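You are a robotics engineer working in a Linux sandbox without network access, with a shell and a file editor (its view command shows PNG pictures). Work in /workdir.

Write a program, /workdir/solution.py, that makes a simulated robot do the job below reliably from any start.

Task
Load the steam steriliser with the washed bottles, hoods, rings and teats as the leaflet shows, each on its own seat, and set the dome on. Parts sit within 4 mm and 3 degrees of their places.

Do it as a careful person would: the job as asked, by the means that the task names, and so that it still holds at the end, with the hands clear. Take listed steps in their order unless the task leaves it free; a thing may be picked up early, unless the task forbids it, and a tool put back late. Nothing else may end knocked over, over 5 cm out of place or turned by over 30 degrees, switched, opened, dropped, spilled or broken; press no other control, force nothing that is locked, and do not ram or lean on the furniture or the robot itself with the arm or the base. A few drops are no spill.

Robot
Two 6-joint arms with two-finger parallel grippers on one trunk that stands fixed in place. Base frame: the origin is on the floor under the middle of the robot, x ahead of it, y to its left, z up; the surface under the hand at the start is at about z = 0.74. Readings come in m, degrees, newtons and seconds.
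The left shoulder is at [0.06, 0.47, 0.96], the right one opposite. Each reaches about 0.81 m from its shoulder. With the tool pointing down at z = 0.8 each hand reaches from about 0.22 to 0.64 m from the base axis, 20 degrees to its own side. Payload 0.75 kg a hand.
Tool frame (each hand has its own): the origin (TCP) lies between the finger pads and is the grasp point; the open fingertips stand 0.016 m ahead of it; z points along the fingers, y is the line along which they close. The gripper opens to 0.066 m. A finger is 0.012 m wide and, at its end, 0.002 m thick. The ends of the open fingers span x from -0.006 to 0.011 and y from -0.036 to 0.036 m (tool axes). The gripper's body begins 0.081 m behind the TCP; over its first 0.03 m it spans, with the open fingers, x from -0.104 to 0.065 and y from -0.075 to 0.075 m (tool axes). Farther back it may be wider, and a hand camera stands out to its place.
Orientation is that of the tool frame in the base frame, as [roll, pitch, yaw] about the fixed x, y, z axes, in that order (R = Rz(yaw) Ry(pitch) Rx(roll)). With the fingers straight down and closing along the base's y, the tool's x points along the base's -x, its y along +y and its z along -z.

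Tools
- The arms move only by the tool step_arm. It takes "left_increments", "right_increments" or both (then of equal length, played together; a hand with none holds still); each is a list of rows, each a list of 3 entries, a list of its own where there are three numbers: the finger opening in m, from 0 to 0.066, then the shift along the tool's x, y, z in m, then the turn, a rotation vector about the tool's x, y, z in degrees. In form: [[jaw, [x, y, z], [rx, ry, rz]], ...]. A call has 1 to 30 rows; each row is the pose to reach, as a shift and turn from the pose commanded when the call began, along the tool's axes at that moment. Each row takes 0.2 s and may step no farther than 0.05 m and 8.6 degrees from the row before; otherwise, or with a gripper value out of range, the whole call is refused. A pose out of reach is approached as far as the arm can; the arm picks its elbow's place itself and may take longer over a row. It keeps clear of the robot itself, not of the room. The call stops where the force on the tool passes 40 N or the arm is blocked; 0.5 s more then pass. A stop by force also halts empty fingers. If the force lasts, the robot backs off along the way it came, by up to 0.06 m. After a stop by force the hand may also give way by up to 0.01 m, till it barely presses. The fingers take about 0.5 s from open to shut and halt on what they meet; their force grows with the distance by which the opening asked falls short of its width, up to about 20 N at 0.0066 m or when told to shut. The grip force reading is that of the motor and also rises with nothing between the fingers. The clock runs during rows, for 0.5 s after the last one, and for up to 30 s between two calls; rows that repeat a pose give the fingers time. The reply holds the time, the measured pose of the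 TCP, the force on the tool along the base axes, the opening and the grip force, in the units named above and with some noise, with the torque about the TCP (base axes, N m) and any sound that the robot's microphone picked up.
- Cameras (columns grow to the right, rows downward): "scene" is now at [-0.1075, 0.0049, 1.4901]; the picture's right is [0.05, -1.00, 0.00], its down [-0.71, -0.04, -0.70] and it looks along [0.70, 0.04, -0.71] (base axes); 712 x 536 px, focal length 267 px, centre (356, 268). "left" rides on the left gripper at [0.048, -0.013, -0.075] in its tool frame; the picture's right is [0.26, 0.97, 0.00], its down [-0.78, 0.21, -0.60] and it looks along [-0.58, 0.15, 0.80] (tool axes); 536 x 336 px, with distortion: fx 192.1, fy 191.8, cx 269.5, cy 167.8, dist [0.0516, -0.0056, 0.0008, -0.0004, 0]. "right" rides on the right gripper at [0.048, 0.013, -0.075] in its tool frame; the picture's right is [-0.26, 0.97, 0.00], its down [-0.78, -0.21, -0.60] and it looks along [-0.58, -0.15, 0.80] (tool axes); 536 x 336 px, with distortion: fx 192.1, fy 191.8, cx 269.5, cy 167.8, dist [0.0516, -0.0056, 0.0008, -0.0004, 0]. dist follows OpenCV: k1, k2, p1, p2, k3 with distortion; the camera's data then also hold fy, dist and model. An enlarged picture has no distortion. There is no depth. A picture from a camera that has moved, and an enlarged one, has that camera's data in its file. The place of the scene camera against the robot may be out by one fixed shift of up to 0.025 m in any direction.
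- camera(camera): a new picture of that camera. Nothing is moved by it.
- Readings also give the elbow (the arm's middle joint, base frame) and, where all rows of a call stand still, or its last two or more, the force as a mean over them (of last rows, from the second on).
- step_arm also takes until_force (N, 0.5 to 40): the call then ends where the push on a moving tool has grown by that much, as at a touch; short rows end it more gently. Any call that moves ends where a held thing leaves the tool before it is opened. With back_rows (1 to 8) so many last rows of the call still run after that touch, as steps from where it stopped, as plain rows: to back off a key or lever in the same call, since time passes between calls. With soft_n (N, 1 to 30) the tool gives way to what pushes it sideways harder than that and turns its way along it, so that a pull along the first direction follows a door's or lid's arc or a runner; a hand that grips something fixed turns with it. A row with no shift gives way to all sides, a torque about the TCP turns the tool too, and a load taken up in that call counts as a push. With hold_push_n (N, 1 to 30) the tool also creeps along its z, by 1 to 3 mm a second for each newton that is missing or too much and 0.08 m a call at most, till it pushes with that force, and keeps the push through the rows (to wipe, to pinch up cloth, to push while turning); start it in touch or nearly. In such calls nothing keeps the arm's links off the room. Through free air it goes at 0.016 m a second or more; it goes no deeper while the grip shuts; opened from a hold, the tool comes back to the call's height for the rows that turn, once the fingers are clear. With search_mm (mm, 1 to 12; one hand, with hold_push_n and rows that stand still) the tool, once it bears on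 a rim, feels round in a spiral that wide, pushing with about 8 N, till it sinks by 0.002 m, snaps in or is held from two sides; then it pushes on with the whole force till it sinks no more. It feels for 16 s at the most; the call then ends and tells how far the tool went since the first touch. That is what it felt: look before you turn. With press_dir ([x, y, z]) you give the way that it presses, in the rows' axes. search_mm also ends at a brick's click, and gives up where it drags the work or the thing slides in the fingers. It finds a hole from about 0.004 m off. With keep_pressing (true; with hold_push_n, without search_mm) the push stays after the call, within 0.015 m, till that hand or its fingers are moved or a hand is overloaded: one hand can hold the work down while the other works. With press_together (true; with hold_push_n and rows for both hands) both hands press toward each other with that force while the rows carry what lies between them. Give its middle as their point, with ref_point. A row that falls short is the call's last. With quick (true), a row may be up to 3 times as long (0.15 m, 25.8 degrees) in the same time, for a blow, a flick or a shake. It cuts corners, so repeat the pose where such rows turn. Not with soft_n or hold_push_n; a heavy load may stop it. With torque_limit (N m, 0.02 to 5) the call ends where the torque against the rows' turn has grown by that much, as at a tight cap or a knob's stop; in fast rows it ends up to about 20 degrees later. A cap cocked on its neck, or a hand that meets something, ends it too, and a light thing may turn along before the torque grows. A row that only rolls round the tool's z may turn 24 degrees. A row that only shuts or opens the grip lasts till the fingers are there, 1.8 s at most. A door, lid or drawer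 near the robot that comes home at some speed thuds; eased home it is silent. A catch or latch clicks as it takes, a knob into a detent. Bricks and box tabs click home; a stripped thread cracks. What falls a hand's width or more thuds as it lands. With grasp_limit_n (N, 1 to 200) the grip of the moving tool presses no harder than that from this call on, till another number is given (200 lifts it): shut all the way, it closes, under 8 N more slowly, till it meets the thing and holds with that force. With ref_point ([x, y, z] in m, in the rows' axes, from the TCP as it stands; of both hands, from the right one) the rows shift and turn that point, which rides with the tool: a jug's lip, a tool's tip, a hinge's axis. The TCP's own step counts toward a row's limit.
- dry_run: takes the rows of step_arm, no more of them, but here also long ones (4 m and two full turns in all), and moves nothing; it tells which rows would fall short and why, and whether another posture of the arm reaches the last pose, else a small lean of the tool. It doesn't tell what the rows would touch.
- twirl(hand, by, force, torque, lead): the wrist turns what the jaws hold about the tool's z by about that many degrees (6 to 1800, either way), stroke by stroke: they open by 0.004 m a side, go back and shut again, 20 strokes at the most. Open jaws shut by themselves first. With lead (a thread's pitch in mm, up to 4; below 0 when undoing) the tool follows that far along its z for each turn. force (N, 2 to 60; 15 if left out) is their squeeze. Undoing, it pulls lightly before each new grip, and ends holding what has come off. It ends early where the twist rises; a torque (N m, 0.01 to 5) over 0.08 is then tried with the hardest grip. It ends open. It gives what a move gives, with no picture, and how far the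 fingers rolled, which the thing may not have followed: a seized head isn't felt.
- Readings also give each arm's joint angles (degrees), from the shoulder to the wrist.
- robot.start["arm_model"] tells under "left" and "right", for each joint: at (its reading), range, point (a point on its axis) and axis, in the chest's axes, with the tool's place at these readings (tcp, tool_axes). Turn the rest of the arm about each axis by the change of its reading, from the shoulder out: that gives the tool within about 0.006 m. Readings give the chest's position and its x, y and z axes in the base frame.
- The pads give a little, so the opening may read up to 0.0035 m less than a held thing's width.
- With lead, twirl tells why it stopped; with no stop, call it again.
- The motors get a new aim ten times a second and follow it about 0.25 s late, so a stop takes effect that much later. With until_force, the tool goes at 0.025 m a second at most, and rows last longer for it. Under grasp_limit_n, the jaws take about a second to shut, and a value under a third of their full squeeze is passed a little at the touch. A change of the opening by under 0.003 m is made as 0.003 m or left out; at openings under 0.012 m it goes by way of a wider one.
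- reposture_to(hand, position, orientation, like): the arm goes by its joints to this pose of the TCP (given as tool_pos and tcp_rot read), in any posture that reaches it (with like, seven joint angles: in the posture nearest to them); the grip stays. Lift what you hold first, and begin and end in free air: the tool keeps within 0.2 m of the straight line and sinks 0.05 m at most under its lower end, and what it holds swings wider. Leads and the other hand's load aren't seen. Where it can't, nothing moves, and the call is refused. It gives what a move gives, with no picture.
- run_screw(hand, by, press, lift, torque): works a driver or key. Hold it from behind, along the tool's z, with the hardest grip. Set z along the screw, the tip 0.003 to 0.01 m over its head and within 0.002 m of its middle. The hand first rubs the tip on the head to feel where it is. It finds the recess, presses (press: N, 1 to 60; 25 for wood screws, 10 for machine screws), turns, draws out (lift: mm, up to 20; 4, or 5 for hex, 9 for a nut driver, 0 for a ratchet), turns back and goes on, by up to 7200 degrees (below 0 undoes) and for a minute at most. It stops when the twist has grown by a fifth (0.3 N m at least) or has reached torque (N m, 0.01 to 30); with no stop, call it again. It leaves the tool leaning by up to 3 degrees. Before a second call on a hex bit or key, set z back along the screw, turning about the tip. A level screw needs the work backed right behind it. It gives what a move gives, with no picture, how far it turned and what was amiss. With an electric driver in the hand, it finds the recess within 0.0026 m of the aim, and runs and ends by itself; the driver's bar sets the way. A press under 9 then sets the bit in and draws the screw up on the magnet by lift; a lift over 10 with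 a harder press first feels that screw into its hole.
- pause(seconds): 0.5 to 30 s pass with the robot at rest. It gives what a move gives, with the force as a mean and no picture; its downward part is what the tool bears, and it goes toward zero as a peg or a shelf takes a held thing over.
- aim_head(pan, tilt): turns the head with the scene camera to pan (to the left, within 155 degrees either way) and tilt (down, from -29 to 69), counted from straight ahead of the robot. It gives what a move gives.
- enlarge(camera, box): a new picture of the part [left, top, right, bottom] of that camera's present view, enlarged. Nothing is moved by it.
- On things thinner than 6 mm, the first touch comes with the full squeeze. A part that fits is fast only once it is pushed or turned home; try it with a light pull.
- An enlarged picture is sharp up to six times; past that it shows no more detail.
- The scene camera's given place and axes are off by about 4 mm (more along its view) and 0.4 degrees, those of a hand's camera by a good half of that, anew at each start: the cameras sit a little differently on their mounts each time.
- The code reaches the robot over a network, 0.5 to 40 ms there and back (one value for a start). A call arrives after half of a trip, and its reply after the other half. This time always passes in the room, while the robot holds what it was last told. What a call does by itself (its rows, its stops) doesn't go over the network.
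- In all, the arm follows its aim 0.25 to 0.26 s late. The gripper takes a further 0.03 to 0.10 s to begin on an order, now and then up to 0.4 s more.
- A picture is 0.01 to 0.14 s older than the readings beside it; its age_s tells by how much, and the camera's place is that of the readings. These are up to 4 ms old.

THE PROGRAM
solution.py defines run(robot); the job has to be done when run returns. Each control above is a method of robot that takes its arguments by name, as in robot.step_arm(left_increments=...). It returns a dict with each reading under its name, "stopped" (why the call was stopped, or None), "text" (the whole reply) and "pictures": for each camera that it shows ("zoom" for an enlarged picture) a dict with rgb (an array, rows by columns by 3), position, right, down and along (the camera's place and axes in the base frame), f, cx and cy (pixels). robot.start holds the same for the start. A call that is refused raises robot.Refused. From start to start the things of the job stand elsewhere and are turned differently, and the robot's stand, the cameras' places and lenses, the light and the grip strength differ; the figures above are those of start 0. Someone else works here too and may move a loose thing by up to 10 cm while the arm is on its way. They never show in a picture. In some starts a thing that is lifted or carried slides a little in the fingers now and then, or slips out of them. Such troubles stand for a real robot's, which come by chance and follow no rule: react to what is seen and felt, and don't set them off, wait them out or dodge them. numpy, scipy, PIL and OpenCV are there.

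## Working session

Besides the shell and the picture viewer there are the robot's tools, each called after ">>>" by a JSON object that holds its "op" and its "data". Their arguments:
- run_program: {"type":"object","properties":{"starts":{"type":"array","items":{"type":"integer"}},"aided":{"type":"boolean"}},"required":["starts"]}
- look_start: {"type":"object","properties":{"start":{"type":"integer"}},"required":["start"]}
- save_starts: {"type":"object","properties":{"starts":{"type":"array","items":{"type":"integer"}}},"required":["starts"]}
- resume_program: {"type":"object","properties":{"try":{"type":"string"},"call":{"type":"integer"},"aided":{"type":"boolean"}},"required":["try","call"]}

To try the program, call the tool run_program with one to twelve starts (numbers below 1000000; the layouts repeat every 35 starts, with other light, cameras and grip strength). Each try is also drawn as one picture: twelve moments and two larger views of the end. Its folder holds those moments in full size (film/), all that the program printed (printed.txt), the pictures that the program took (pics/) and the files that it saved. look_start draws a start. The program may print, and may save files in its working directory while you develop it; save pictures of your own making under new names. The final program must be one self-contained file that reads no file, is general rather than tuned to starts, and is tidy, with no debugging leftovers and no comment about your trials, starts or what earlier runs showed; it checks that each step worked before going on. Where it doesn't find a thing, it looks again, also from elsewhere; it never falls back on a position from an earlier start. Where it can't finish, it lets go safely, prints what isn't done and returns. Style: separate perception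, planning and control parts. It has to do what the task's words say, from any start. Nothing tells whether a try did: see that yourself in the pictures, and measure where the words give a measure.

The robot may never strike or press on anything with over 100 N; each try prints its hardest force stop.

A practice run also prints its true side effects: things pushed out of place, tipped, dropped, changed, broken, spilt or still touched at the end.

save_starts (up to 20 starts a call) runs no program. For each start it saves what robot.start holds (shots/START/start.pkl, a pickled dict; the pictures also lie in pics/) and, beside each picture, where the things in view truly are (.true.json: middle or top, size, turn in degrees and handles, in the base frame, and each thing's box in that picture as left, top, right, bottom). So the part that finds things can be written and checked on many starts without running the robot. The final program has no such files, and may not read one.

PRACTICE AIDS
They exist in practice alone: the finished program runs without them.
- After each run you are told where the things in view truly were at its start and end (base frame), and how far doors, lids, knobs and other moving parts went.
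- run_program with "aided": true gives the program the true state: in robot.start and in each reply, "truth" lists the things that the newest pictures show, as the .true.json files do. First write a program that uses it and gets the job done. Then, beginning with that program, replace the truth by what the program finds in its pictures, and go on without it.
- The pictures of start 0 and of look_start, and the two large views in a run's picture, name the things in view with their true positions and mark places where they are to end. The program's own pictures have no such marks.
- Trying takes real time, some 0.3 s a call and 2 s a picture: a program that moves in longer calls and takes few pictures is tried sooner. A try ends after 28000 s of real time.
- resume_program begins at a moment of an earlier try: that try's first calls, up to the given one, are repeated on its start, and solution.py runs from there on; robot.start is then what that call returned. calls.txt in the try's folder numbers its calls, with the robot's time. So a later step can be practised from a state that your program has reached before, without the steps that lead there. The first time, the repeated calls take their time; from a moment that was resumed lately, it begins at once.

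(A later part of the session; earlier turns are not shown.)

```bash
cd /workdir && ls && ls dev src && wc -l src/*.py && cat dev/fake.py dev/drop.py dev/hide.py dev/hooks.py dev/trace.py
```

```text
dev
old
pics
runs
shots
solution.py
src
start0
dev:
a1.py
a2.py
base.py
build.py
c1.py
c2.py
common.py
d1.py
d2.py
d3.py
drop.py
e1.py
e2.py
e3.py
ev.sh
f0.py
f1.py
f2.py
fake.py
g1.py
g2.py
g3.py
g4.py
g5.py
h1.py
hide.py
hooks.py
j1.py
j2.py
k1.py
k2.py
kin.py
l1.py
l2.py
locks.pkl
m1.py
m2.py
m3.py
m4.py
mont.py
n1.py
n2.py
p1.py
p2.py
p3.py
p4.py
q1.py
q2.py
q3.py
q4.py
q5.py
q6.py
r1.py
s1.py
s2.py
sub.py
t.py
t1.py
trace.py
v1.py
x1.py
x2.py
x3.py

src:
00_head.py
10_geometry.py
20_outline.py
25_things.py
27_robot.py
30_fitting.py
40_seeing.py
50_planning.py
60_control.py
70_job.py
   18 src/00_head.py
  117 src/10_geometry.py
  158 src/20_outline.py
  202 src/25_things.py
  204 src/27_robot.py
  225 src/30_fitting.py
  231 src/40_seeing.py
  242 src/50_planning.py
  139 src/60_control.py
  246 src/70_job.py
 1782 total
# ---- development: make the believed steriliser wrong during a carry, to exercise the recovery
FAKES = {'hood': 2, 'bottle': 4, 'rack': 0, 'ring': 2, 'teat': 4, 'dome': 0}
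DICE = []
@patch(Job, 'kept_up')
def _(old, self, move, carrier):
    move = old(self, move, carrier); name = move.thing.kind.name
    if not DICE: DICE.append(np.random.default_rng(int(STATE['robot'].start['left_tool_pos'][0] * 1e5) % 1000))
    FAKES[name] -= 1
    if FAKES[name] == -1:
        shift = pose(polar(DICE[0].uniform(0.03, 0.1), DICE[0].uniform(0, 360)))
        S = self.room.of_kind(STERILISER)[0]; S.local = shift @ S.local
        print(tag(), 'NOTE FAKE', name, shift[:2, 3]); move = move._replace(goal=shift @ move.goal)
    return move
# ---- development: let one part of each kind fall, to exercise the recovery
DROPS = {'hood': 1, 'bottle': 1, 'ring': 1, 'teat': 1, 'rack': 0}
@patch(Job, 'carry')
def _(old, self, move):
    arm, kind = move.arm, move.thing.kind
    if DROPS.get(kind.name):
        DROPS[kind.name] -= 1
        arm.follow([raised(arm.tool.place, max(0.002, 0.784 - arm.held.position[2]))])
        print(tag(), 'DROP', kind.name, arm.held.position)
        arm.set_jaw(WIDE_OPEN); arm.follow([raised(arm.tool.place, 0.07)]); arm.set_jaw(0.0)
        raise Setback('dropped for practice')
    return old(self, move)
# ---- development: make the survey miss things, to exercise the search and the head turn
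STATE['limit'] = 2
_find = Eyes.find
HIDE = {'n': 0}
def find(self, kind, picture):
    if kind is STERILISER and HIDE['n'] == 0:
        HIDE['n'] = 1; return
    _find(self, kind, picture)
    if kind is HOOD and picture.camera is self.scene_camera and len(self.room.of_kind(HOOD)) == 4 and HIDE['n'] == 1:
        HIDE['n'] = 2; t = min(self.room.of_kind(HOOD), key=lambda t: t.position[1]); print(tag(), 'HIDDEN', t.position); self.room.remove(t)
    elif picture.camera is not self.scene_camera: print(tag(), 'SEARCHED', kind.name, [t.position for t in self.room.of_kind(kind)])
Eyes.find = find
# ---- development hooks (not part of the final program)
import pickle, time
np.set_printoptions(precision=4, suppress=True, linewidth=170)
LOG = []
class Recorder:
    def __init__(s, robot):
        s._r = robot; s.start = robot.start; s.Refused = robot.Refused; s.n = 0; s.clock = 0; s.truth = robot.start.get('truth')
    def __getattr__(s, name):
        def call(**kw):
            r = getattr(s._r, name)(**kw); s.n += 1; s.clock = r.get('clock', s.clock); s.last = r
            if r.get('truth'): s.truth = r['truth']
            LOG.append(('call', s.n, name, kw, {k: (v if k != 'pictures' else {c: {a: b for a, b in d.items() if a != 'rgb'} for c, d in v.items()}) for k, v in r.items()}))
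            return r
        return call
def draw(picture, things, others, scale=1.5, gamma=0.7, cover=True):
    im = (255 * (np.clip(picture.rgb[:, :, ::-1], 0, 255) / 255.) ** gamma).astype('uint8')
    if cover:
        c, _ = cv2.findContours(picture.covered, cv2.RETR_LIST, cv2.CHAIN_APPROX_NONE); cv2.drawContours(im, c, -1, (0, 160, 0), 1)
    im = cv2.resize(im, None, fx=scale, fy=scale, interpolation=cv2.INTER_CUBIC)
    for t in things:
        o = Outline(picture, t, others)
        if not len(o): continue
        off, sure = o.match(2)
        for i, px in enumerate(o.pixels):
            c = (0, 0, 255) if sure[i] < 0.4 else (255, 0, 0) if abs(off[i]) < 1.2 else (0, 255, 255)
            cv2.circle(im, tuple((((px + 0.5) * scale - 0.5) * 8).astype(int).tolist()), 8, c, -1, cv2.LINE_AA, 3)
    return im
NAMES = {'steriliser': 'steriliser', 'rack': 'rack', 'hood': 'hood', 'bottle': 'bottle', 'ring': 'ring', 'teat': 'teat', 'dome': 'dome'}
def versus_truth(things, truth):
    if not truth: return
    S = [t for t in truth if 'steriliser' in t['name'] and 'dome' not in t['name']]
    own = [t for t in things if t.kind is STERILISER]
    off = own[0].position[:2] - S[0]['centre'][:2] if S and own else np.zeros(2)
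    print('world offset', (off * 1000).round(1))
    for t in things:
        c = [u for u in truth if t.kind.name in u['name']]
        if not c: print('  ', t.kind.name, t.position); continue
        u = min(c, key=lambda u: norm(t.position[:2] - off - u['centre'][:2]))
        print('  ', t.kind.name, t.position, 'err', ((t.position[:2] - off - u['centre'][:2]) * 1000).round(1), 'yaw', round(bearing(t.place[:3, 0]), 1), u['yaw'] + 90)
# ---- development tracing (not part of the final program)
import traceback
STATE = {'robot': None, 'count': 0, 'limit': 99, 'pics': True}
_print = print
def print(*a):
    with open('trace.txt', 'a') as f: _print(*a, file=f)
    if a and isinstance(a[0], str) and not a[0].startswith('['): _print(*a)
def tag(): return '[%d %.0fs]' % (STATE['robot'].n, STATE['robot'].clock)
def fm(v, k=1): return '(' + ' '.join('%.*f' % (k, x) for x in v) + ')'
def tw(d): return fm(np.r_[d[:3] * 1000, d[3:]])
_locate = locate
LAST = {}
def locate(frame, unknowns, *a):
    LAST['prev'] = LAST.get('fit'); LAST['fit'] = _locate(frame, unknowns, *a); LAST['U'] = unknowns; LAST.setdefault('all', []).append(LAST['fit'])
    return LAST['fit']
def snapshot(eyes):
    return dict(things=[(t.kind.name, t.place.copy(), [a.side for a in eyes.arms if a.tool is t.parent]) for t in eyes.room],
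                arms={a.side: (a.tool.place.copy(), a.camera.local.copy(), a.reading.copy(), a.opening) for a in eyes.arms}, scene=eyes.scene_camera.place.copy())
def patch(cls, name):
    def deco(f):
        old = getattr(cls, name); setattr(cls, name, lambda *a, **k: f(old, *a, **k))
    return deco
@patch(Eyes, 'orient')
def _(old, self, arm, picture, landmarks):
    LAST['all'] = []; before = arm.tool.place; ok = old(self, arm, picture, landmarks); f = max(LAST['all'], key=lambda f: support(f) - 0.005 * norm(f.change) ** 2)
    if len(LAST['all']) > 1: print(tag(), 'LOCK', fm([support(f) for f in LAST['all']], 2))
    print(tag(), '  orient', arm.side[0], ok, 'sup %.2f n %d chi %.1f' % (support(f), sum(f.found.values()), norm(f.change)), tw(difference(f.local, before)), 'sd', tw(np.sqrt(np.diag(LAST['U'] @ f.covariance @ LAST['U'].T))))
    LOG.append(('state', STATE['robot'].n, 'orient', snapshot(self)))
    LAST['pic'] = picture
    return ok
@patch(Eyes, 'refit')
def _(old, self, thing, picture, unknowns, *a, **k):
    before = thing.place; ok = old(self, thing, picture, unknowns, *a, **k); f = LAST['fit']
    after = f.local if thing.parent is None else thing.parent.place @ f.local
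    print(tag(), '  refit', thing.kind.name, 'held' if any(a.held is thing for a in self.arms) else '', 'scene' if picture.camera is self.scene_camera else '', ok, 'sup %.2f n %d chi %.1f' % (support(f), sum(f.found.values()), norm(f.change)), tw(difference(after, before)), 'sd', fm(np.sqrt(np.diag(f.covariance)) * np.linalg.norm(unknowns * np.c_[[1e3, 1e3, 1e3, 1, 1, 1]], axis=0)))
    LOG.append(('state', STATE['robot'].n, 'refit', snapshot(self)))
    if STATE['pics']: cv2.imwrite('v%03d.jpg' % STATE['robot'].n, draw(picture, self.room, self.room, 1.5 if picture.size[0] < 600 else 1))
    return ok
@patch(Arm, 'bring')
def _(old, self, frame, goal, *a, **k):
    n = STATE['robot'].n; r = old(self, frame, goal, *a, **k)
    print(tag(), '  bring', STATE['robot'].n - n, 'calls, z %.1f' % (goal[2, 3] * 1000 - 740), 'left', tw(difference(goal, frame.place)), 'F', STATE['robot'].last[self.side + '_wrist_force'], 'jaw %.1f' % (self.opening * 1000))
    return r
@patch(Arm, 'set_jaw')
def _(old, self, opening, **k):
    r = old(self, opening, **k); l = STATE['robot'].last
    print(tag(), '  jaw', opening, k, '->', self.opening, l[self.side + '_finger_force'])
    return r
@patch(Job, 'travel')
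def _(old, self, arm, goal, *a, **k):
    u = arm.uncertainty(goal); r = old(self, arm, goal, *a, **k)
    print(tag(), '  travel', arm.side[0], r, 'sigma %.1f' % (u * 1000), 'left', tw(difference(goal, arm.tool.place)))
    return r
class Enough(BaseException): pass
@patch(Job, 'pick')
def _(old, self, move):
    if STATE['count'] >= STATE['limit']:
        for arm in self.arms: self.park(arm)
        raise Enough()
    STATE['count'] += 1; STATE['job'] = self; STATE['move'] = move
    print(tag(), 'PICK', move.thing.kind.name, move.arm.side, 'tilt %.0f yaws %.0f %.0f' % (180 - tilt_of(move.grip), bearing(move.start[:3, 0]), bearing(move.goal[:3, 0])), fm(move.start[:3, 3], 3), '->', fm(move.goal[:3, 3], 3))
    return old(self, move)
@patch(Job, 'lower')
def _(old, self, arm, goal):
    t = arm.held
    print(tag(), 'PUT', t.kind.name, '' if norm(difference(goal, STATE['move'].goal)[3:]) < 4 else 'REPLANNED', 'grip error', tw(difference(t.local, inverse(STATE['move'].grip))))
    STATE['goal'] = goal; r = old(self, arm, goal)
    if not r: print(tag(), 'LOWER FAILED')
    return r
@patch(Eyes, 'see_in_hand')
def _(old, self, arm, picture):
    t = arm.held; grip = arm.grip; fits = []
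    self.fit = lambda *a: fits.append(Eyes.fit(self, *a)) or fits[-1]
    r = old(self, arm, picture); del self.fit
    print(tag(), '  inhand', t.kind.name, r, 'SLID' if arm.grip is not grip and t.kind is not DOME else '', *('sup %.2f chi %.1f %s' % (support(f), norm(f.change), tw(difference(f.local, grip))) for f in fits[:2]), 'n', fits[0].expected[t], 'sq %.3f' % (t.squash + .03 * fits[0].change[6:].sum()))
    LOG.append(('state', STATE['robot'].n, 'refit', snapshot(self)))
    if t.kind is not DOME: cv2.imwrite('v%03d.jpg' % STATE['robot'].n, draw(picture, self.room, self.room))
    return r
@patch(Eyes, 'see_at_rest')
def _(old, self, thing, *pictures):
    r = old(self, thing, *pictures); a, b = LAST['prev'], LAST['fit']
    if STATE.get('survey'):
        LAST['gone'].append('%s%s %.2f/%.2f %.1f%s' % (thing.kind.name[:3], '*' if self.room.is_seated(thing) else '', support(a), support(b), miss(r.local, thing.local)[0], ' ASKEW %s' % fm(miss(r.local, thing.local)) if r is b else ''))
        return r
    print(tag(), 'REST', thing.kind.name, 'ASKEW' if r is b else '', 'level %.2f askew %.2f n %d' % (support(a), support(b), b.expected[thing]), fm(miss(a.local, STATE['goal'])), 'askew', fm(miss(b.local, STATE['goal'])), 'sd %.1f' % b.spread[3:5].max())
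    cv2.imwrite('v%03d.jpg' % STATE['robot'].n, draw(pictures[0], self.room, self.room))
    home = thing.local; thing.local = r.local; LOG.append(('state', STATE['robot'].n, 'rest', snapshot(self))); thing.local = home
    return r
@patch(Eyes, 'confirm')
def _(old, self, thing, picture):
    inside = STATE.get('survey'); STATE['survey'] = True; before = thing.place
    if not inside: LAST['gone'] = []
    r = old(self, thing, picture); STATE['survey'] = inside
    if not r: LAST['gone'].append('GONE')
    if not inside: print(tag(), '  carrier', *LAST['gone'], tw(difference(thing.place, before)))
    return r
@patch(Eyes, 'scene_picture')
def _(old, self, points):
    LAST['scene'] = old(self, points); return LAST['scene']
@patch(Eyes, 'survey')
def _(old, self):
    LAST['gone'] = []; STATE['survey'] = True
    try: old(self); p = LAST['scene']
    finally: STATE['survey'] = False
    print(tag(), 'SURVEY', len(self.room), '|'.join(LAST['gone']))
    LOG.append(('state', STATE['robot'].n, 'survey', snapshot(self)))
    cv2.imwrite('s%03d.jpg' % STATE['robot'].n, draw(p, self.room, self.room, 1))
    return p
_init = Setback.__init__
def _setback(self, *a):
    _init(self, *a); print(tag(), 'SETBACK', *a)
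Setback.__init__ = _setback
_run = run
def run(robot):
    robot = STATE['robot'] = Recorder(robot); t = time.time()
    try: _run(robot)
    except Enough: pass
    except BaseException: print(traceback.format_exc())
    finally:
        pickle.dump((LOG, robot.start), open('log.pkl', 'wb'))
        for e in LOG:
            if e[0] == 'call' and (e[4].get('stopped') or 'sound' in e[4].get('text', '')): print('NOTE', e[1], e[4].get('stopped'), [l for l in e[4]['text'].splitlines() if 'sound' in l])
        print('END', tag(), 'real %.0f' % (time.time() - t))
```

```bash
cd /workdir && cat src/70_job.py
```

```text
# =====================================================================================
# The job
# =====================================================================================

PARKED = {"left": pose([0.25, 0.55, 1.1], DOWN), "right": pose([0.25, -0.5, 1.1], DOWN)}
LEEWAY = 0.1        # how far someone else may move a thing while a hand is on its way
MOST_IDLE_ROUNDS = 8


def has_slid(local, planned):
    """Whether a thing sits in the hand so differently that the hand's way has to be planned again."""
    step = difference(inverse(local), inverse(planned))
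    return norm(step[:3]) > 5 * MM or norm(step[3:]) > 5


class Job:
    def __init__(self, robot):
        self.room = Room()
        self.arms = [Arm(robot, side) for side in SIDES]
        self.eyes = Eyes(robot, self.arms, self.room)
        self.planner = Planner(self.arms, self.room)

    def travel(self, arm, goal, leeway=0.0):
        """Go by a clear way to a pose over the goal; tells whether the reach allowed that."""
        margin = TRAVEL_MARGIN + 2 * max(arm.uncertainty(arm.tool.place), arm.uncertainty(goal))
        for sink in (0, max(arm.tool.position[2] - goal[2, 3], 0)):
            path, whole = self.planner.route(arm, raised(arm.tool.place, -sink), goal, margin,
                                             arm.held, arm.held and inverse(arm.held.local), leeway=leeway)
            if whole:
                break
        arm.follow(path, FAST)
        return whole

    def park(self, arm):
        if miss(arm.tool.place, PARKED[arm.side])[0] > 50:
            self.travel(arm, PARKED[arm.side], LEEWAY)

    def look_round(self, arm, unsure):
        """Take a hand picture; an empty hand, which is to go down among loose things, stops if one of them has gone."""
        picture = self.eyes.look(arm, unsure)
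        if self.eyes.strays and not arm.held:
            raise Setback("a loose thing is not seen where it was, and may be in the way")
        return picture

    def approach(self, arm, goal, unsure=None):
        """Come to hover over the goal, with looks on the way until the hand's place is sure.

        A thing that may have been moved serves as a landmark only where the others are not enough.
        """
        for attempt in range(6):
            arrived = self.travel(arm, goal)
            picture = self.look_round(arm, unsure if attempt < 2 else None)
            if arrived and arm.uncertainty(goal) < 3 * MM:
                return picture
        if not arm.held:
            arm.forget_calibration()
        raise Setback(f"the {arm.side} hand could not get its bearings")

    def take_bearings(self, arm, kind):
        """Look from one place after another until it is known where the hand truly is."""
        for lookout in self.planner.lookouts(arm, kind):
            if arm.calibration.lost:
                self.travel(arm, lookout, LEEWAY)
                self.eyes.look(arm)

    def rehearse(self, move):
        """Get the hand's bearings at the goal while it is empty, as a wide load will block its camera's view."""
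        goal = move.goal @ move.grip
        if move.thing.kind.count == 1 and move.arm.uncertainty(goal) > 1.6 * MM:
            self.approach(move.arm, goal @ pose([0, 0, -60 * MM]))
            self.approach(move.arm, goal)

    def pick(self, move):
        arm, thing = move.arm, move.thing

        def sight(picture, shift):
            if not self.eyes.refit(thing, picture, standing_doubt(thing, shift)):
                raise Setback(f"the {thing.kind.name} is not where it was")

        self.room.relabel(thing, move.start)
        viewpoint = self.planner.viewpoint(move)
        self.travel(arm, viewpoint, LEEWAY)
        self.look_round(arm, thing)
        sight(self.approach(arm, viewpoint, thing), 3)
        self.approach(arm, thing.place @ move.grip, thing)
        above = max(arm.tool.position[2] - (thing.place @ move.grip)[2, 3], 0)
        arm.bring(arm.tool, raised(thing.place @ move.grip, above), [2, 5, 2, 2])
        arm.bring(arm.tool, thing.place @ move.grip, [1.5, 1.5, 1.5, 2])
        sight(self.eyes.look(arm, thing), 1.5)
        if np.any(miss(arm.tool.place, thing.place @ move.grip) > [1.3, 1.5, 1.5, 2]):
            arm.bring(arm.tool, thing.place @ move.grip, [1.3, 1.5, 1.5, 2])
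        arm.grasp(thing)
        self.lift(arm)

    def lift(self, arm):
        """Raise the thing just gripped, by way of a place that is open to above."""
        start, way_out = arm.tool.place, self.planner.way_out(arm)
        arm.taken_from = way_out @ arm.taken_from
        hovering = raised(start, HOVER)
        arm.follow([hovering, way_out @ hovering, way_out @ raised(start, (lift_off(arm.held.kind) + 5) * MM)])
        self.check_grip(arm, self.eyes.look(arm))

    def check_grip(self, arm, picture):
        if not (arm.feels(arm.held.kind) and self.eyes.see_in_hand(arm, picture)):
            raise Setback(f"the {arm.held.kind.name} is not seen in the hand")

    def line_up(self, arm, goal, sideways):
        """Bring the held thing to a pose, and correct until the pictures show it there; tells whether it got there."""
        tolerances = np.array([sideways, 1.5, 1.2, 2])
        for _ in range(4):
            arm.bring(arm.held, goal, tolerances * 0.7)
            before = arm.held.place
            self.check_grip(arm, self.eyes.look(arm))
            _, rise, tipping, _ = miss(arm.held.place, before)
            if rise > 5 or tipping > 6:     # it has caught on something, or slid far
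                return False
            if arm.bears or np.all(miss(arm.held.place, goal) < tolerances):
                break
        return np.all(miss(arm.held.place, goal) < 2 * tolerances)

    def lower(self, arm, goal):
        """Bring the held thing down to its goal by stages; tells whether it got there."""
        arm.bring(arm.held, at_height(goal, arm.held.position[2]), [2, 5, 2, 2])
        stages = arm.held.kind.handling.stages
        return all(self.line_up(arm, raised(goal, height * MM), sideways) for height, sideways in stages)

    def kept_up(self, move, carrier):
        """The move, with its goal following what a new look shows of the seat's carrier."""
        goal = inverse(carrier.place) @ move.goal
        if not self.eyes.confirm(carrier, self.eyes.close_up(carrier)):
            self.eyes.survey()      # the way back must not be planned round its old place
            raise Setback(f"the {carrier.kind.name} is not where it was")
        return move._replace(goal=carrier.place @ goal)

    def come_over(self, move, carrier):
        """Take the held thing well over its goal; tells the move as it stands after looks at the carrier before and after."""
        move = self.kept_up(move, carrier)
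        self.travel(move.arm, move.goal @ move.grip, LEEWAY)
        return self.kept_up(move, carrier)

    def carry(self, move):
        """Bring the held thing to its goal, which is turned and approached anew whenever it has slid; tells that goal."""
        arm, grip, goal = move.arm, inverse(move.grip), move.goal
        for _ in range(4):
            if has_slid(arm.held.local, grip):
                grip, goal = arm.held.local, self.planner.turned_for_grip(arm, goal)
                if goal is None:
                    break
            self.check_grip(arm, self.approach(arm, goal @ inverse(arm.held.local)))
            if not has_slid(arm.held.local, grip) and self.lower(arm, goal):
                return goal
        raise Setback(f"the {arm.held.kind.name} does not go to its place in this grip")

    def put(self, arm, goal):
        """Let go of the held thing, and see that it stays at its goal."""
        thing = arm.held
        arm.release()
        thing.local = goal
        pictures = [self.eyes.look(arm, thing)] + ([self.eyes.close_up(thing)] if thing.kind is DOME else [])
        fit = self.eyes.see_at_rest(thing, *pictures)
        if support(fit) > 0.35:
            thing.local = fit.local
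        self.room.settle(thing)
        self.travel(arm, arm.tool.place)
        if not (support(fit) > 0.35 and thing.sits_on(goal)):
            raise Setback(f"the {thing.kind.name} is not seen to sit where it was put")

    def put_back(self, arm):
        """Set the held thing down where it was taken from, without relying on the cameras.

        If it has tipped so far that the hand cannot hold it upright there, the ground turns it back in the fingers.
        """
        place = self.planner.turned_for_grip(arm, arm.taken_from)
        goal = arm.taken_from @ inverse(arm.first_grip) if place is None else place @ inverse(arm.held.local)
        try:
            self.travel(arm, goal, LEEWAY)
            arm.bring(arm.tool, at_height(goal, arm.tool.position[2]), [2, 5, 2, 2])
            arm.bring(arm.tool, raised(goal, 1.5 * MM), [2, 1.5, 2, 2], tries=2)
        finally:
            arm.release()

    def stand_back(self):
        """Put back what the hands hold, and take them out of the way."""
        for arm in self.arms:
            if arm.held and arm.feels(arm.held.kind):
                self.put_back(arm)
            elif arm.held:
                self.room.remove(arm.held)
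                arm.release()
            self.park(arm)

    def search(self, kind):
        """Look for missing things with the hands' cameras."""
        for arm in self.arms:
            for lookout in self.planner.lookouts(arm, kind):
                if self.eyes.missing(kind):
                    self.travel(arm, lookout, LEEWAY)
                    self.eyes.find(kind, self.eyes.look(arm))
            self.park(arm)

    def do_step(self, kind):
        """Seat all things of one kind; each takes one move, or two if it is handed on."""
        self.search(kind)
        for _ in range(2 * kind.count):
            if not self.room.free_seats(kind):
                return
            if not self.room.loose(kind):
                raise Setback(f"a {kind.name} is not to be found")
            seat, carrier = self.planner.next_seat(kind)
            move = self.planner.next_move(self.room.loose(kind), seat)
            if move is None:
                for arm in self.arms:       # the reach is known better once the hands have their bearings
                    self.take_bearings(arm, kind)
                    self.park(arm)
                raise Setback(f"there is no way to bring a {kind.name} to its seat")
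            for arm in self.arms:
                if arm is not move.arm:
                    self.park(arm)
            move.arm.jaw = open_width(kind)
            self.take_bearings(move.arm, kind)
            self.rehearse(move)
            self.pick(move)
            self.put(move.arm, self.carry(self.come_over(move, carrier)))

    def run(self):
        """Work through the leaflet, with a new look after each step or setback; give up after many rounds without headway."""
        idle_rounds, least_left = 0, math.inf
        while idle_rounds < MOST_IDLE_ROUNDS:
            try:
                self.stand_back()
                self.eyes.survey()
                if not self.room.undone():
                    print("The steriliser is loaded and its dome is on.")
                    return
                self.do_step(self.room.undone()[0][0])
            except Setback as setback:
                print(f"Setback: {setback}.")
            left = sum(count for _, count in self.room.undone())
            idle_rounds, least_left = 0 if left < least_left else idle_rounds + 1, min(left, least_left)
        with contextlib.suppress(Setback):
            self.stand_back()
        print("Not done:", ", ".join(f"{count} x {kind.name}" for kind, count in self.room.undone()))


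def run(robot):
    Job(robot).run()
```

```bash
cd /workdir && cat src/50_planning.py src/60_control.py
```

```text
# =====================================================================================
# Planning: what goes where, in which grip, by which way
# =====================================================================================

# start and goal are poses of the thing, each turned so that the tool is at `pose @ grip`.
Move = namedtuple("Move", "cost arm thing grip start goal")
TILTS = (0, 10, 20, 30, 37, 44, 50, 56, 59)
BENDS = (0.0, 0.08, 0.16)       # how far the middle of a route may be drawn in, where a straight one is out of reach
SLACKS = (9 * MM, 2 * MM)       # the reach that a move keeps in reserve: ample if it can, else the least that will do
FINGER_PLAY = 6 * MM
TRAVEL_MARGIN = 9 * MM
LOOKOUTS = [(0.25, 0.25), (0.3, 0.1), (0.42, 0.25), (0.42, 0.45), (0.25, 0.45)]      # for the left hand; mirrored for the right
# What must be kept clear of, as pillars (x, y, radius, top): the table, and the robot's own stand.
SURROUNDINGS = [(0, 0, 9, TABLE), (DECK_EDGE - DECK_RADIUS, 0, DECK_RADIUS + 5 * MM, DECK_TOP + 15 * MM),
                (0.06, 0.47, 0.1, 0.99), (0.06, -0.47, 0.1, 0.99)]
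HOVER = 8 * MM              # the height at which a thing is drawn out from under the deck
TABLE_IN_FRONT = 0.22       # from the middle of the steriliser, or of the tray, to the table's near edge
BEHIND_STERILISER = np.array([1.21, 0, 1, 1.02])       # the room left for the leaflet, counted from the steriliser's axis


def grip_of(kind, tilt):
    """The tool's pose in the frame of the thing that it holds."""
    axes = tool_axes(0, tilt)
    return pose(kind.handling.height * MM * UP - axes @ (PAD - kind.handling.depth * MM * UP), axes)


def open_width(kind):
    return min(WIDE_OPEN, kind.handling.width * MM + 2 * FINGER_PLAY)


def lift_off(kind):
    """How far (mm) a thing is raised before it is seen to be in the hand; its route takes it on from there."""
    return min(kind.handling.lift, 55)


def pillars_of(thing):
    x, y, z0, z1, radius = thing.kind.bulk.T
    foot, head = apply(thing.place, np.c_[x, y, z0]), apply(thing.place, np.c_[x, y, z1])
    top = np.maximum(foot[:, 2], head[:, 2]) + radius * norm(thing.place[:2, 2])
    return np.c_[(foot + head)[:, :2] / 2, radius + np.linalg.norm((head - foot)[:, :2], axis=1) / 2, top]


def bulk_points(kind):
    """Points over the ends of a thing's cylinders."""
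    return np.concatenate([revolve(share * radius, z, 2 * np.pi * spread(2 * np.pi * share * radius, 10 * MM)) + [x, y, 0]
                           for x, y, *ends, radius in kind.bulk for z in ends
                           for share in np.linspace(0, 1, 2 + int(radius / 0.012))])


def loaded_hand_points(arm, load, grip):
    return np.r_[hand_points(arm.side, open_width(load.kind)), apply(inverse(grip), bulk_points(load.kind))]


def offsets(points, pillars, within):
    """For the pillars and points that come within a distance: which points, how far beside, and how far above."""
    low, high = points.min(0), points.max(0)
    outside = np.linalg.norm(pillars[:, :2] - np.clip(pillars[:, :2], low[:2], high[:2]), axis=1) - pillars[:, 2]
    x, y, radius, top = pillars[(outside < within) & (low[2] - pillars[:, 3] < within)].T[:, :, None]
    near = points[:, 2] < top.max(initial=0) + within
    return near, np.hypot(points[near, 0] - x, points[near, 1] - y) - radius, points[near, 2] - top


def clearances(points, padding, pillars, within=30 * MM):
    """The least distance of the padded points from each pillar that is near."""
    near, beside, above = offsets(points, pillars, within)
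    gaps = np.where(np.minimum(beside, above) > 0, np.hypot(beside, above), np.maximum(beside, above))
    return np.r_[(gaps - padding[near]).min(1, initial=within), within]


def lift_needed(points, pillars, margin):
    """How far the points must rise to clear the pillars by a margin."""
    _, beside, above = offsets(points, pillars, margin)
    return (margin - above[beside < margin]).max(initial=0.0)


def sweep(arm, start, end, bend):
    """Poses from a start to an end, bent toward the shoulder, and turning that way round in which the wrist can follow."""
    middle = between(start, end, 0.5)
    aside = [wrap(tool_yaw(place) - bearing(place[:3, 3] - arm.chain.shoulder)) for place in (start, middle, end)]
    if abs(wrap(aside[1] - (aside[0] + aside[2]) / 2)) > 90:
        middle = twisted(middle, np.r_[0, 0, 0, 0, 0, 180])
    middle[:3, 3] -= polar(bend, bearing(middle[:3, 3] - arm.chain.shoulder))
    poses = []
    for one, other in ((start, middle), (middle, end)):
        count = 1 + int(norm(difference(other, one) / [0.015, 0.015, 1, 8, 8, 8]))
        poses += [between(one, other, share) for share in np.arange(count) / count]
    return poses + [end]


def arch(least):
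    """Heights that rise once and sink once, and are nowhere below the least height there or next to there."""
    least = np.max([least, np.r_[least[1:], 0], np.r_[0, least[:-1]]], 0)
    return np.minimum(np.maximum.accumulate(least), np.maximum.accumulate(least[::-1])[::-1])


def raised_in_reach(arm, place, height):
    """A pose raised toward a height, as far as the arm reaches with ease."""
    higher = (at_height(place, step) for step in np.arange(height, place[2, 3], -10 * MM)[::-1])
    return [place, *itertools.takewhile(lambda step: arm.reaches(step, 9 * MM), higher)][-1]


class Planner:
    """Chooses moves and routes for the room as it is known."""

    def __init__(self, arms, room):
        self.arms, self.room = arms, room

    def pillars(self, *without, leeway=0.0):
        """All that must be kept clear of, with each thing widened by the leeway."""
        leaflet = [BEHIND_STERILISER + [*thing.position[:2], 0, 0] for thing in self.room.of_kind(STERILISER)]
        things = [pillars_of(thing) + [0, 0, leeway, 0] for thing in self.room if thing not in without]
        return np.vstack([SURROUNDINGS, *leaflet, *things])

    def next_seat(self, kind):
        """The free seat, with its carrier, that is farthest from the left arm, which has to reach over the nearer ones."""
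        return max(self.room.free_seats(kind), key=lambda seat: norm(seat[0][:3, 3] - self.arms[0].chain.shoulder))

    def stances(self, arm, thing, place, grip, lift, slack):
        """The best few ways (cost, the place turned about the thing's axis) to hold a thing there, and lifted, in this grip."""
        hand, pillars = hand_points(arm.side, open_width(thing.kind)), self.pillars(thing)
        padding = np.interp(hand[:, 2], [-80 * MM, 10 * MM], [4 * MM, 0])
        ahead = bearing(place[:3, 3] - arm.chain.shoulder)
        options = []
        for angle in range(0, 360, thing.kind.period or 5):
            turned = place @ upright([0, 0, 0], angle)
            ends = [turned @ grip, raised(turned @ grip, (lift + 10) * MM)]
            aside, tilt = abs(wrap(tool_yaw(ends[0]) - ahead)), 180 - tilt_of(ends[0])
            stretch = max(arm.chain.stretch(end) for end in ends)
            if aside < 130 and tilt < 65 and stretch < 0.63:
                gaps = clearances(apply(ends[0], hand), padding, pillars)
                if gaps.min() > 0:
                    cost = (4 * np.exp(-gaps / (4 * MM)).sum() + 0.3 * (aside / 90) ** 2 + 0.2 * ((tilt - 15) / 30) ** 2
                            + math.exp((stretch - 0.595) / 0.015))
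                    options.append((cost, turned, ends))
        reachable = (option[:2] for option in sorted(options, key=lambda option: option[0])
                     if all(arm.reaches(end, slack) for end in option[2]))
        return list(itertools.islice(reachable, 3))

    def turned_for_grip(self, arm, goal):
        """The goal of the held thing, turned anew for the way in which it now sits in the hand; None if there is no way."""
        thing, grip = arm.held, inverse(arm.held.local)
        return next((turned for slack in SLACKS
                     for _, turned in self.stances(arm, thing, goal, grip, thing.kind.handling.lift, slack)
                     if self.has_route(arm, arm.tool.place, turned, thing, grip, slack)), None)

    def moves(self, arm, starts, goal, slack):
        """The ways for an arm to bring one of several like things, {thing: its pose}, to the goal."""
        kind = next(iter(starts)).kind
        for grip in (grip_of(kind, tilt) for tilt in TILTS if tilt <= kind.handling.flattest):
            for thing, place in starts.items():
                gives = self.stances(arm, thing, goal, grip, kind.handling.lift, slack)
                takes = self.stances(arm, thing, place, grip, lift_off(kind), slack) if gives else []
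                for (take_cost, start), (give_cost, end) in itertools.product(takes, gives):
                    turn = norm(difference(end, start)[3:]) / 90
                    yield Move(take_cost + give_cost + turn * (1.0 if kind.period else 0.1), arm, thing, grip, start, end)

    def has_route(self, arm, tool, goal, thing, grip, slack):
        return self.route(arm, tool, goal @ grip, TRAVEL_MARGIN + 6 * MM, thing, grip, slack / 3)[1]

    def direct_move(self, arms, starts, goal, slack):
        """The best move for which there is a whole route, or None."""
        moves = sorted((move for arm in arms for move in self.moves(arm, starts, goal, slack)), key=lambda move: move.cost)
        return next((move for move in moves[:60]
                     if self.has_route(move.arm, move.start @ move.grip, move.goal, move.thing, move.grip, slack)), None)

    def free_spots(self, thing, taker):
        """Poses on the bare table, right of the steriliser, at which a thing has room; near to an arm and turned to suit it."""
        base = self.room.of_kind(STERILISER)[0].position
        edge = max(other.position[0] for other in self.room if other.kind.handling is None) - TABLE_IN_FRONT
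        others, shoulder = self.pillars(thing)[1:], taker.chain.shoulder
        for inset in (0.105, 0.075):
            spots = [np.array([edge + inset + x, base[1] - y, TABLE])
                     for x in np.arange(0, 0.23, 0.015) for y in np.arange(0.11, 0.39, 0.015)]
            spots = [spot for spot in sorted(spots, key=lambda spot: norm(spot - shoulder))
                     if np.min(np.linalg.norm(others[:, :2] - spot[:2], axis=1) - others[:, 2]) > thing.kind.radius + 15 * MM]
            for spot, turn in itertools.product(spots[:9:3], (0, 15, -15) if thing.kind.period else (0,)):
                yield upright(spot, bearing(spot - shoulder) + turn)

    def next_move(self, things, goal):
        """The move that seats one of the things, or else one that hands it on to the other arm by way of the table."""
        for slack in SLACKS:
            move = self.direct_move(self.arms, {thing: thing.place for thing in things}, goal, slack)
            if move:
                return move
            for thing, (giver, taker) in itertools.product(things, itertools.permutations(self.arms)):
                for spot in self.free_spots(thing, taker):
                    if self.direct_move([taker], {thing: spot}, goal, slack):
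                        move = self.direct_move([giver], {thing: thing.place}, spot, slack)
                        if move:
                            return move
        return None

    def way_out(self, arm):
        """The level shift that draws a thing just gripped from under the deck, if it may reach under that."""
        thing, hovering = arm.held, raised(arm.tool.place, HOVER)
        body, pillars = loaded_hand_points(arm, thing, inverse(thing.local)), self.pillars(*self.room.stack(thing))
        depth = max(DECK_EDGE + 30 * MM + thing.kind.radius - thing.position[0], 0)

        def merit(shift):
            gaps = clearances(apply(shift @ hovering, body), np.zeros(len(body)), pillars, 0.75 * HOVER)
            return arm.reaches(shift @ hovering), gaps.min()

        return max((pose([depth, slope * depth, 0]) for slope in (0, -0.5, 0.5, -1, 1, -2, 2)), key=merit)

    def viewpoint(self, move):
        """A pose of the tool, short of the thing, from which its camera sees it well."""
        short = move.start @ pose([-50 * MM, 0, 40 * MM])
        steep = short @ grip_of(move.thing.kind, min(20, 180 - tilt_of(move.grip)))
        return steep if move.arm.reaches(raised(steep, 40 * MM), 3 * MM) else short @ move.grip

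    @staticmethod
    def lookouts(arm, kind):
        """Poses from which a hand's camera looks over its side of the table, well above any thing of this kind."""
        side, height = np.sign(arm.chain.shoulder[1]), TABLE + max(kind.bulk[:, 3].max(), 0.09) + 0.05
        spots = [np.array([x, y * side, height]) for x, y in LOOKOUTS]
        return [pose(spot, tool_axes(bearing(spot - arm.chain.shoulder), 0)) for spot in spots]

    def route(self, arm, start, end, margin, load=None, grip=None, slack=0.0, leeway=0.0):
        """Poses of the tool that lead up from the start and across to the lowest clear pose over the end.

        Where the arm reaches higher, they are raised until they stay clear of things that are moved by the leeway.
        If no way is in reach, the straight one is cut where the reach ends; the second result tells whether it is whole.
        """
        body = hand_points(arm.side, arm.jaw) if load is None else loaded_hand_points(arm, load, grip)

        def clear_heights(across, play):
            pillars = self.pillars(*(self.room.stack(load) if load else ()), leeway=play)
            return np.array([place[2, 3] + lift_needed(apply(place, body), pillars, margin) for place in across])

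        def way(bend):
            across = sweep(arm, start, end, bend)
            least = clear_heights(across, 0)
            for i, place in enumerate(across):
                while least[i] < 1.2 and arm.chain.cramped(arm.joints_for(at_height(place, least[i])), 6):
                    least[i] += 10 * MM
            path = list(map(at_height, across, arch(least)))
            if leeway:
                path = [raised_in_reach(arm, place, height) for place, height in zip(path, arch(clear_heights(across, leeway)))]
            path = path[:1] + list(itertools.takewhile(lambda place: arm.reaches(place, slack), path[1:]))
            return path, len(path) == len(across)

        return next((found for found in map(way, BENDS) if found[1]), None) or way(0)
# =====================================================================================
# Control
# =====================================================================================

class Setback(Exception):
    """A step did not go as planned; the job goes on after a new look at the room."""


FAST, SLOW = (22 * MM, 6.0), (10 * MM, 3.0)      # the longest shift and turn of a row


def eased(length):
    """How far along a way of so many full rows each row ends, with a gentle start and finish."""
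    count = math.ceil(length + min(2 * length, 3))
    speeds = np.minimum(np.minimum(np.arange(1, count + 1), np.arange(count, 0, -1)), 4)
    return length * np.cumsum(speeds) / speeds.sum()


class Arm:
    """One arm. `tool` is the best estimate of where its hand truly is, and all goals are true poses."""

    STILL = 0.04            # a joint with less than this to go keeps its command
    BEARING_FORCE = 11.0    # N; an upward force beyond the joints' friction: the hand, or its load, bears on something

    def __init__(self, robot, side):
        self.robot, self.side = robot, side
        self.chain = Chain(side, robot.start)
        self.calibration, self.friction = Calibration(self.chain), Friction()
        self.tool = Frame(np.eye(4))
        # What it holds, where that stood, and its pose in the hand: at first, and since it last slid.
        self.held = self.taken_from = self.first_grip = self.grip = None
        self.read(robot.start)
        self.command, self.jaw = self.reading, WIDE_OPEN
        self.camera = Frame(inverse(self.reading) @ camera_pose(robot.start["pictures"][side]), self.tool)
        self.mount_known = False

    def read(self, reply):
        angles = np.radians(reply[self.side + "_tcp_rot"])
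        self.opening, self.bears = reply[self.side + "_opening"], reply[self.side + "_wrist_force"][2] > self.BEARING_FORCE
        if self.held and self.held.kind.handling.soft:
            self.held.squash = (self.opening / MM + 0.45) / self.held.kind.handling.width
        self.set_reading(pose(reply[self.side + "_tool_pos"], Rotation.from_euler("xyz", angles).as_matrix()))

    def set_reading(self, reading):
        self.reading, self.joints = reading, self.chain.joints(reading)
        self.tool.local = twisted(reading, self.calibration.error(self.joints))

    def forget_calibration(self):
        self.calibration = Calibration(self.chain)
        self.set_reading(self.reading)

    def reading_for(self, goal):
        """What the motors read when the hand truly has this pose."""
        reading = goal
        for _ in range(3):
            reading = twisted(goal, -self.calibration.error(self.chain.joints(reading)))
        return reading

    def joints_for(self, goal):
        return self.chain.joints(self.reading_for(goal))

    def reaches(self, goal, slack=0.0):
        reading = self.reading_for(goal)
        joints = self.chain.joints(reading)
        spare = np.ptp(self.chain.limits, axis=1) / 2 - np.abs(joints - self.chain.limits.mean(1))
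        return (0.147 + slack < self.chain.stretch(reading) < 0.602 - slack and not self.chain.cramped(joints, slack / MM)
                and spare.min() > 2 + 0.25 * slack / MM)

    def uncertainty(self, goal):
        """Standard deviation of where the hand would truly be at this goal."""
        return float(np.linalg.norm(self.calibration.doubt(self.chain.joints(goal))[:3], 2))

    def follow(self, path, pace=SLOW):
        """Go through the poses in straight lines, leading each joint by its friction."""
        path = [self.tool.place, *path]
        steps = [difference(end, start) for start, end in zip(path, path[1:])]
        rows = np.cumsum([0] + [max(norm(step[:3]) / pace[0], norm(step[3:]) / pace[1], 1e-6) for step in steps])
        first, anchor, aim, ways = self.joints, self.joints.copy(), self.chain.joints(self.command), np.zeros(6)
        commands = []
        for progress in np.interp(eased(rows[-1]), rows, np.arange(len(path))):
            leg = min(int(progress), len(steps) - 1)
            joints = self.joints_for(twisted(path[leg], steps[leg] * (progress - leg)))
            moving = np.abs(joints - anchor) > self.STILL
            ways[moving], anchor[moving] = np.sign(joints - anchor)[moving], joints[moving]
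            lag = self.friction.lag(self.chain.loads(self.chain.links(joints)), ways)
            aim = np.where(ways != 0, joints - lag, aim)
            commands.append(self.chain.links(aim)[-1])
        self.send(commands + commands[-1:])
        self.friction.learn(self.chain.loads(self.chain.links(self.joints)), ways, self.joints - aim, norm(self.joints - first))

    def send(self, commands, **options):
        poses = [self.command]
        for command in commands:
            step = difference(command, poses[-1])
            count = math.ceil(max(norm(step[:3]) / 0.049, norm(step[3:]) / 8.4, 1))
            poses += [between(poses[-1], command, (i + 1) / count) for i in range(count)]
        for chunk in np.array_split(np.array(poses[1:]), math.ceil((len(poses) - 1) / 30)):
            steps = inverse(self.command) @ chunk
            rows = [[self.jaw, step[:3, 3].tolist(), rot_vector(step[:3, :3]).tolist()] for step in steps]
            try:
                reply = self.robot.step_arm(**{self.side + "_increments": rows}, **options)
            except self.robot.Refused as refusal:
                raise Setback(f"a move of the {self.side} arm was refused: {refusal}") from refusal
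            self.read(reply)
            self.command = chunk[-1]
            if reply["stopped"]:
                self.command = self.reading
                raise Setback(f"the {self.side} arm was stopped: {reply['stopped']}")

    def bring(self, frame, goal, tolerances, tries=4):
        """Move a frame that rides on the hand to a goal, and correct until the motors read it there or it is held up."""
        for _ in range(tries):
            self.follow([goal @ inverse(frame.place) @ self.tool.place])
            if self.bears or np.all(miss(frame.place, goal) < tolerances):
                break

    def set_jaw(self, opening, **options):
        self.jaw = float(opening)
        self.send([self.command] * 3, **options)

    def feels(self, kind):
        """Whether the shut fingers stand as far apart as they would on such a thing."""
        return -9 < self.opening / MM - kind.handling.width < 5

    def grasp(self, thing):
        self.set_jaw(0, grasp_limit_n=thing.kind.handling.squeeze)
        if not self.feels(thing.kind):
            self.set_jaw(open_width(thing.kind))
            raise Setback(f"the fingers missed the {thing.kind.name}")
        self.held, self.taken_from = thing, thing.place
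        thing.attach(self.tool)
        off_centre = apply(thing.local, apply(inverse(thing.local), PAD) * UP)[1]
        self.first_grip = self.grip = thing.local = pose([0, -off_centre, 0]) @ thing.local

    def release(self):
        thing, self.held = self.held, None
        thing.attach(None)
        thing.squash = 1.0
        self.set_jaw(open_width(thing.kind))
```

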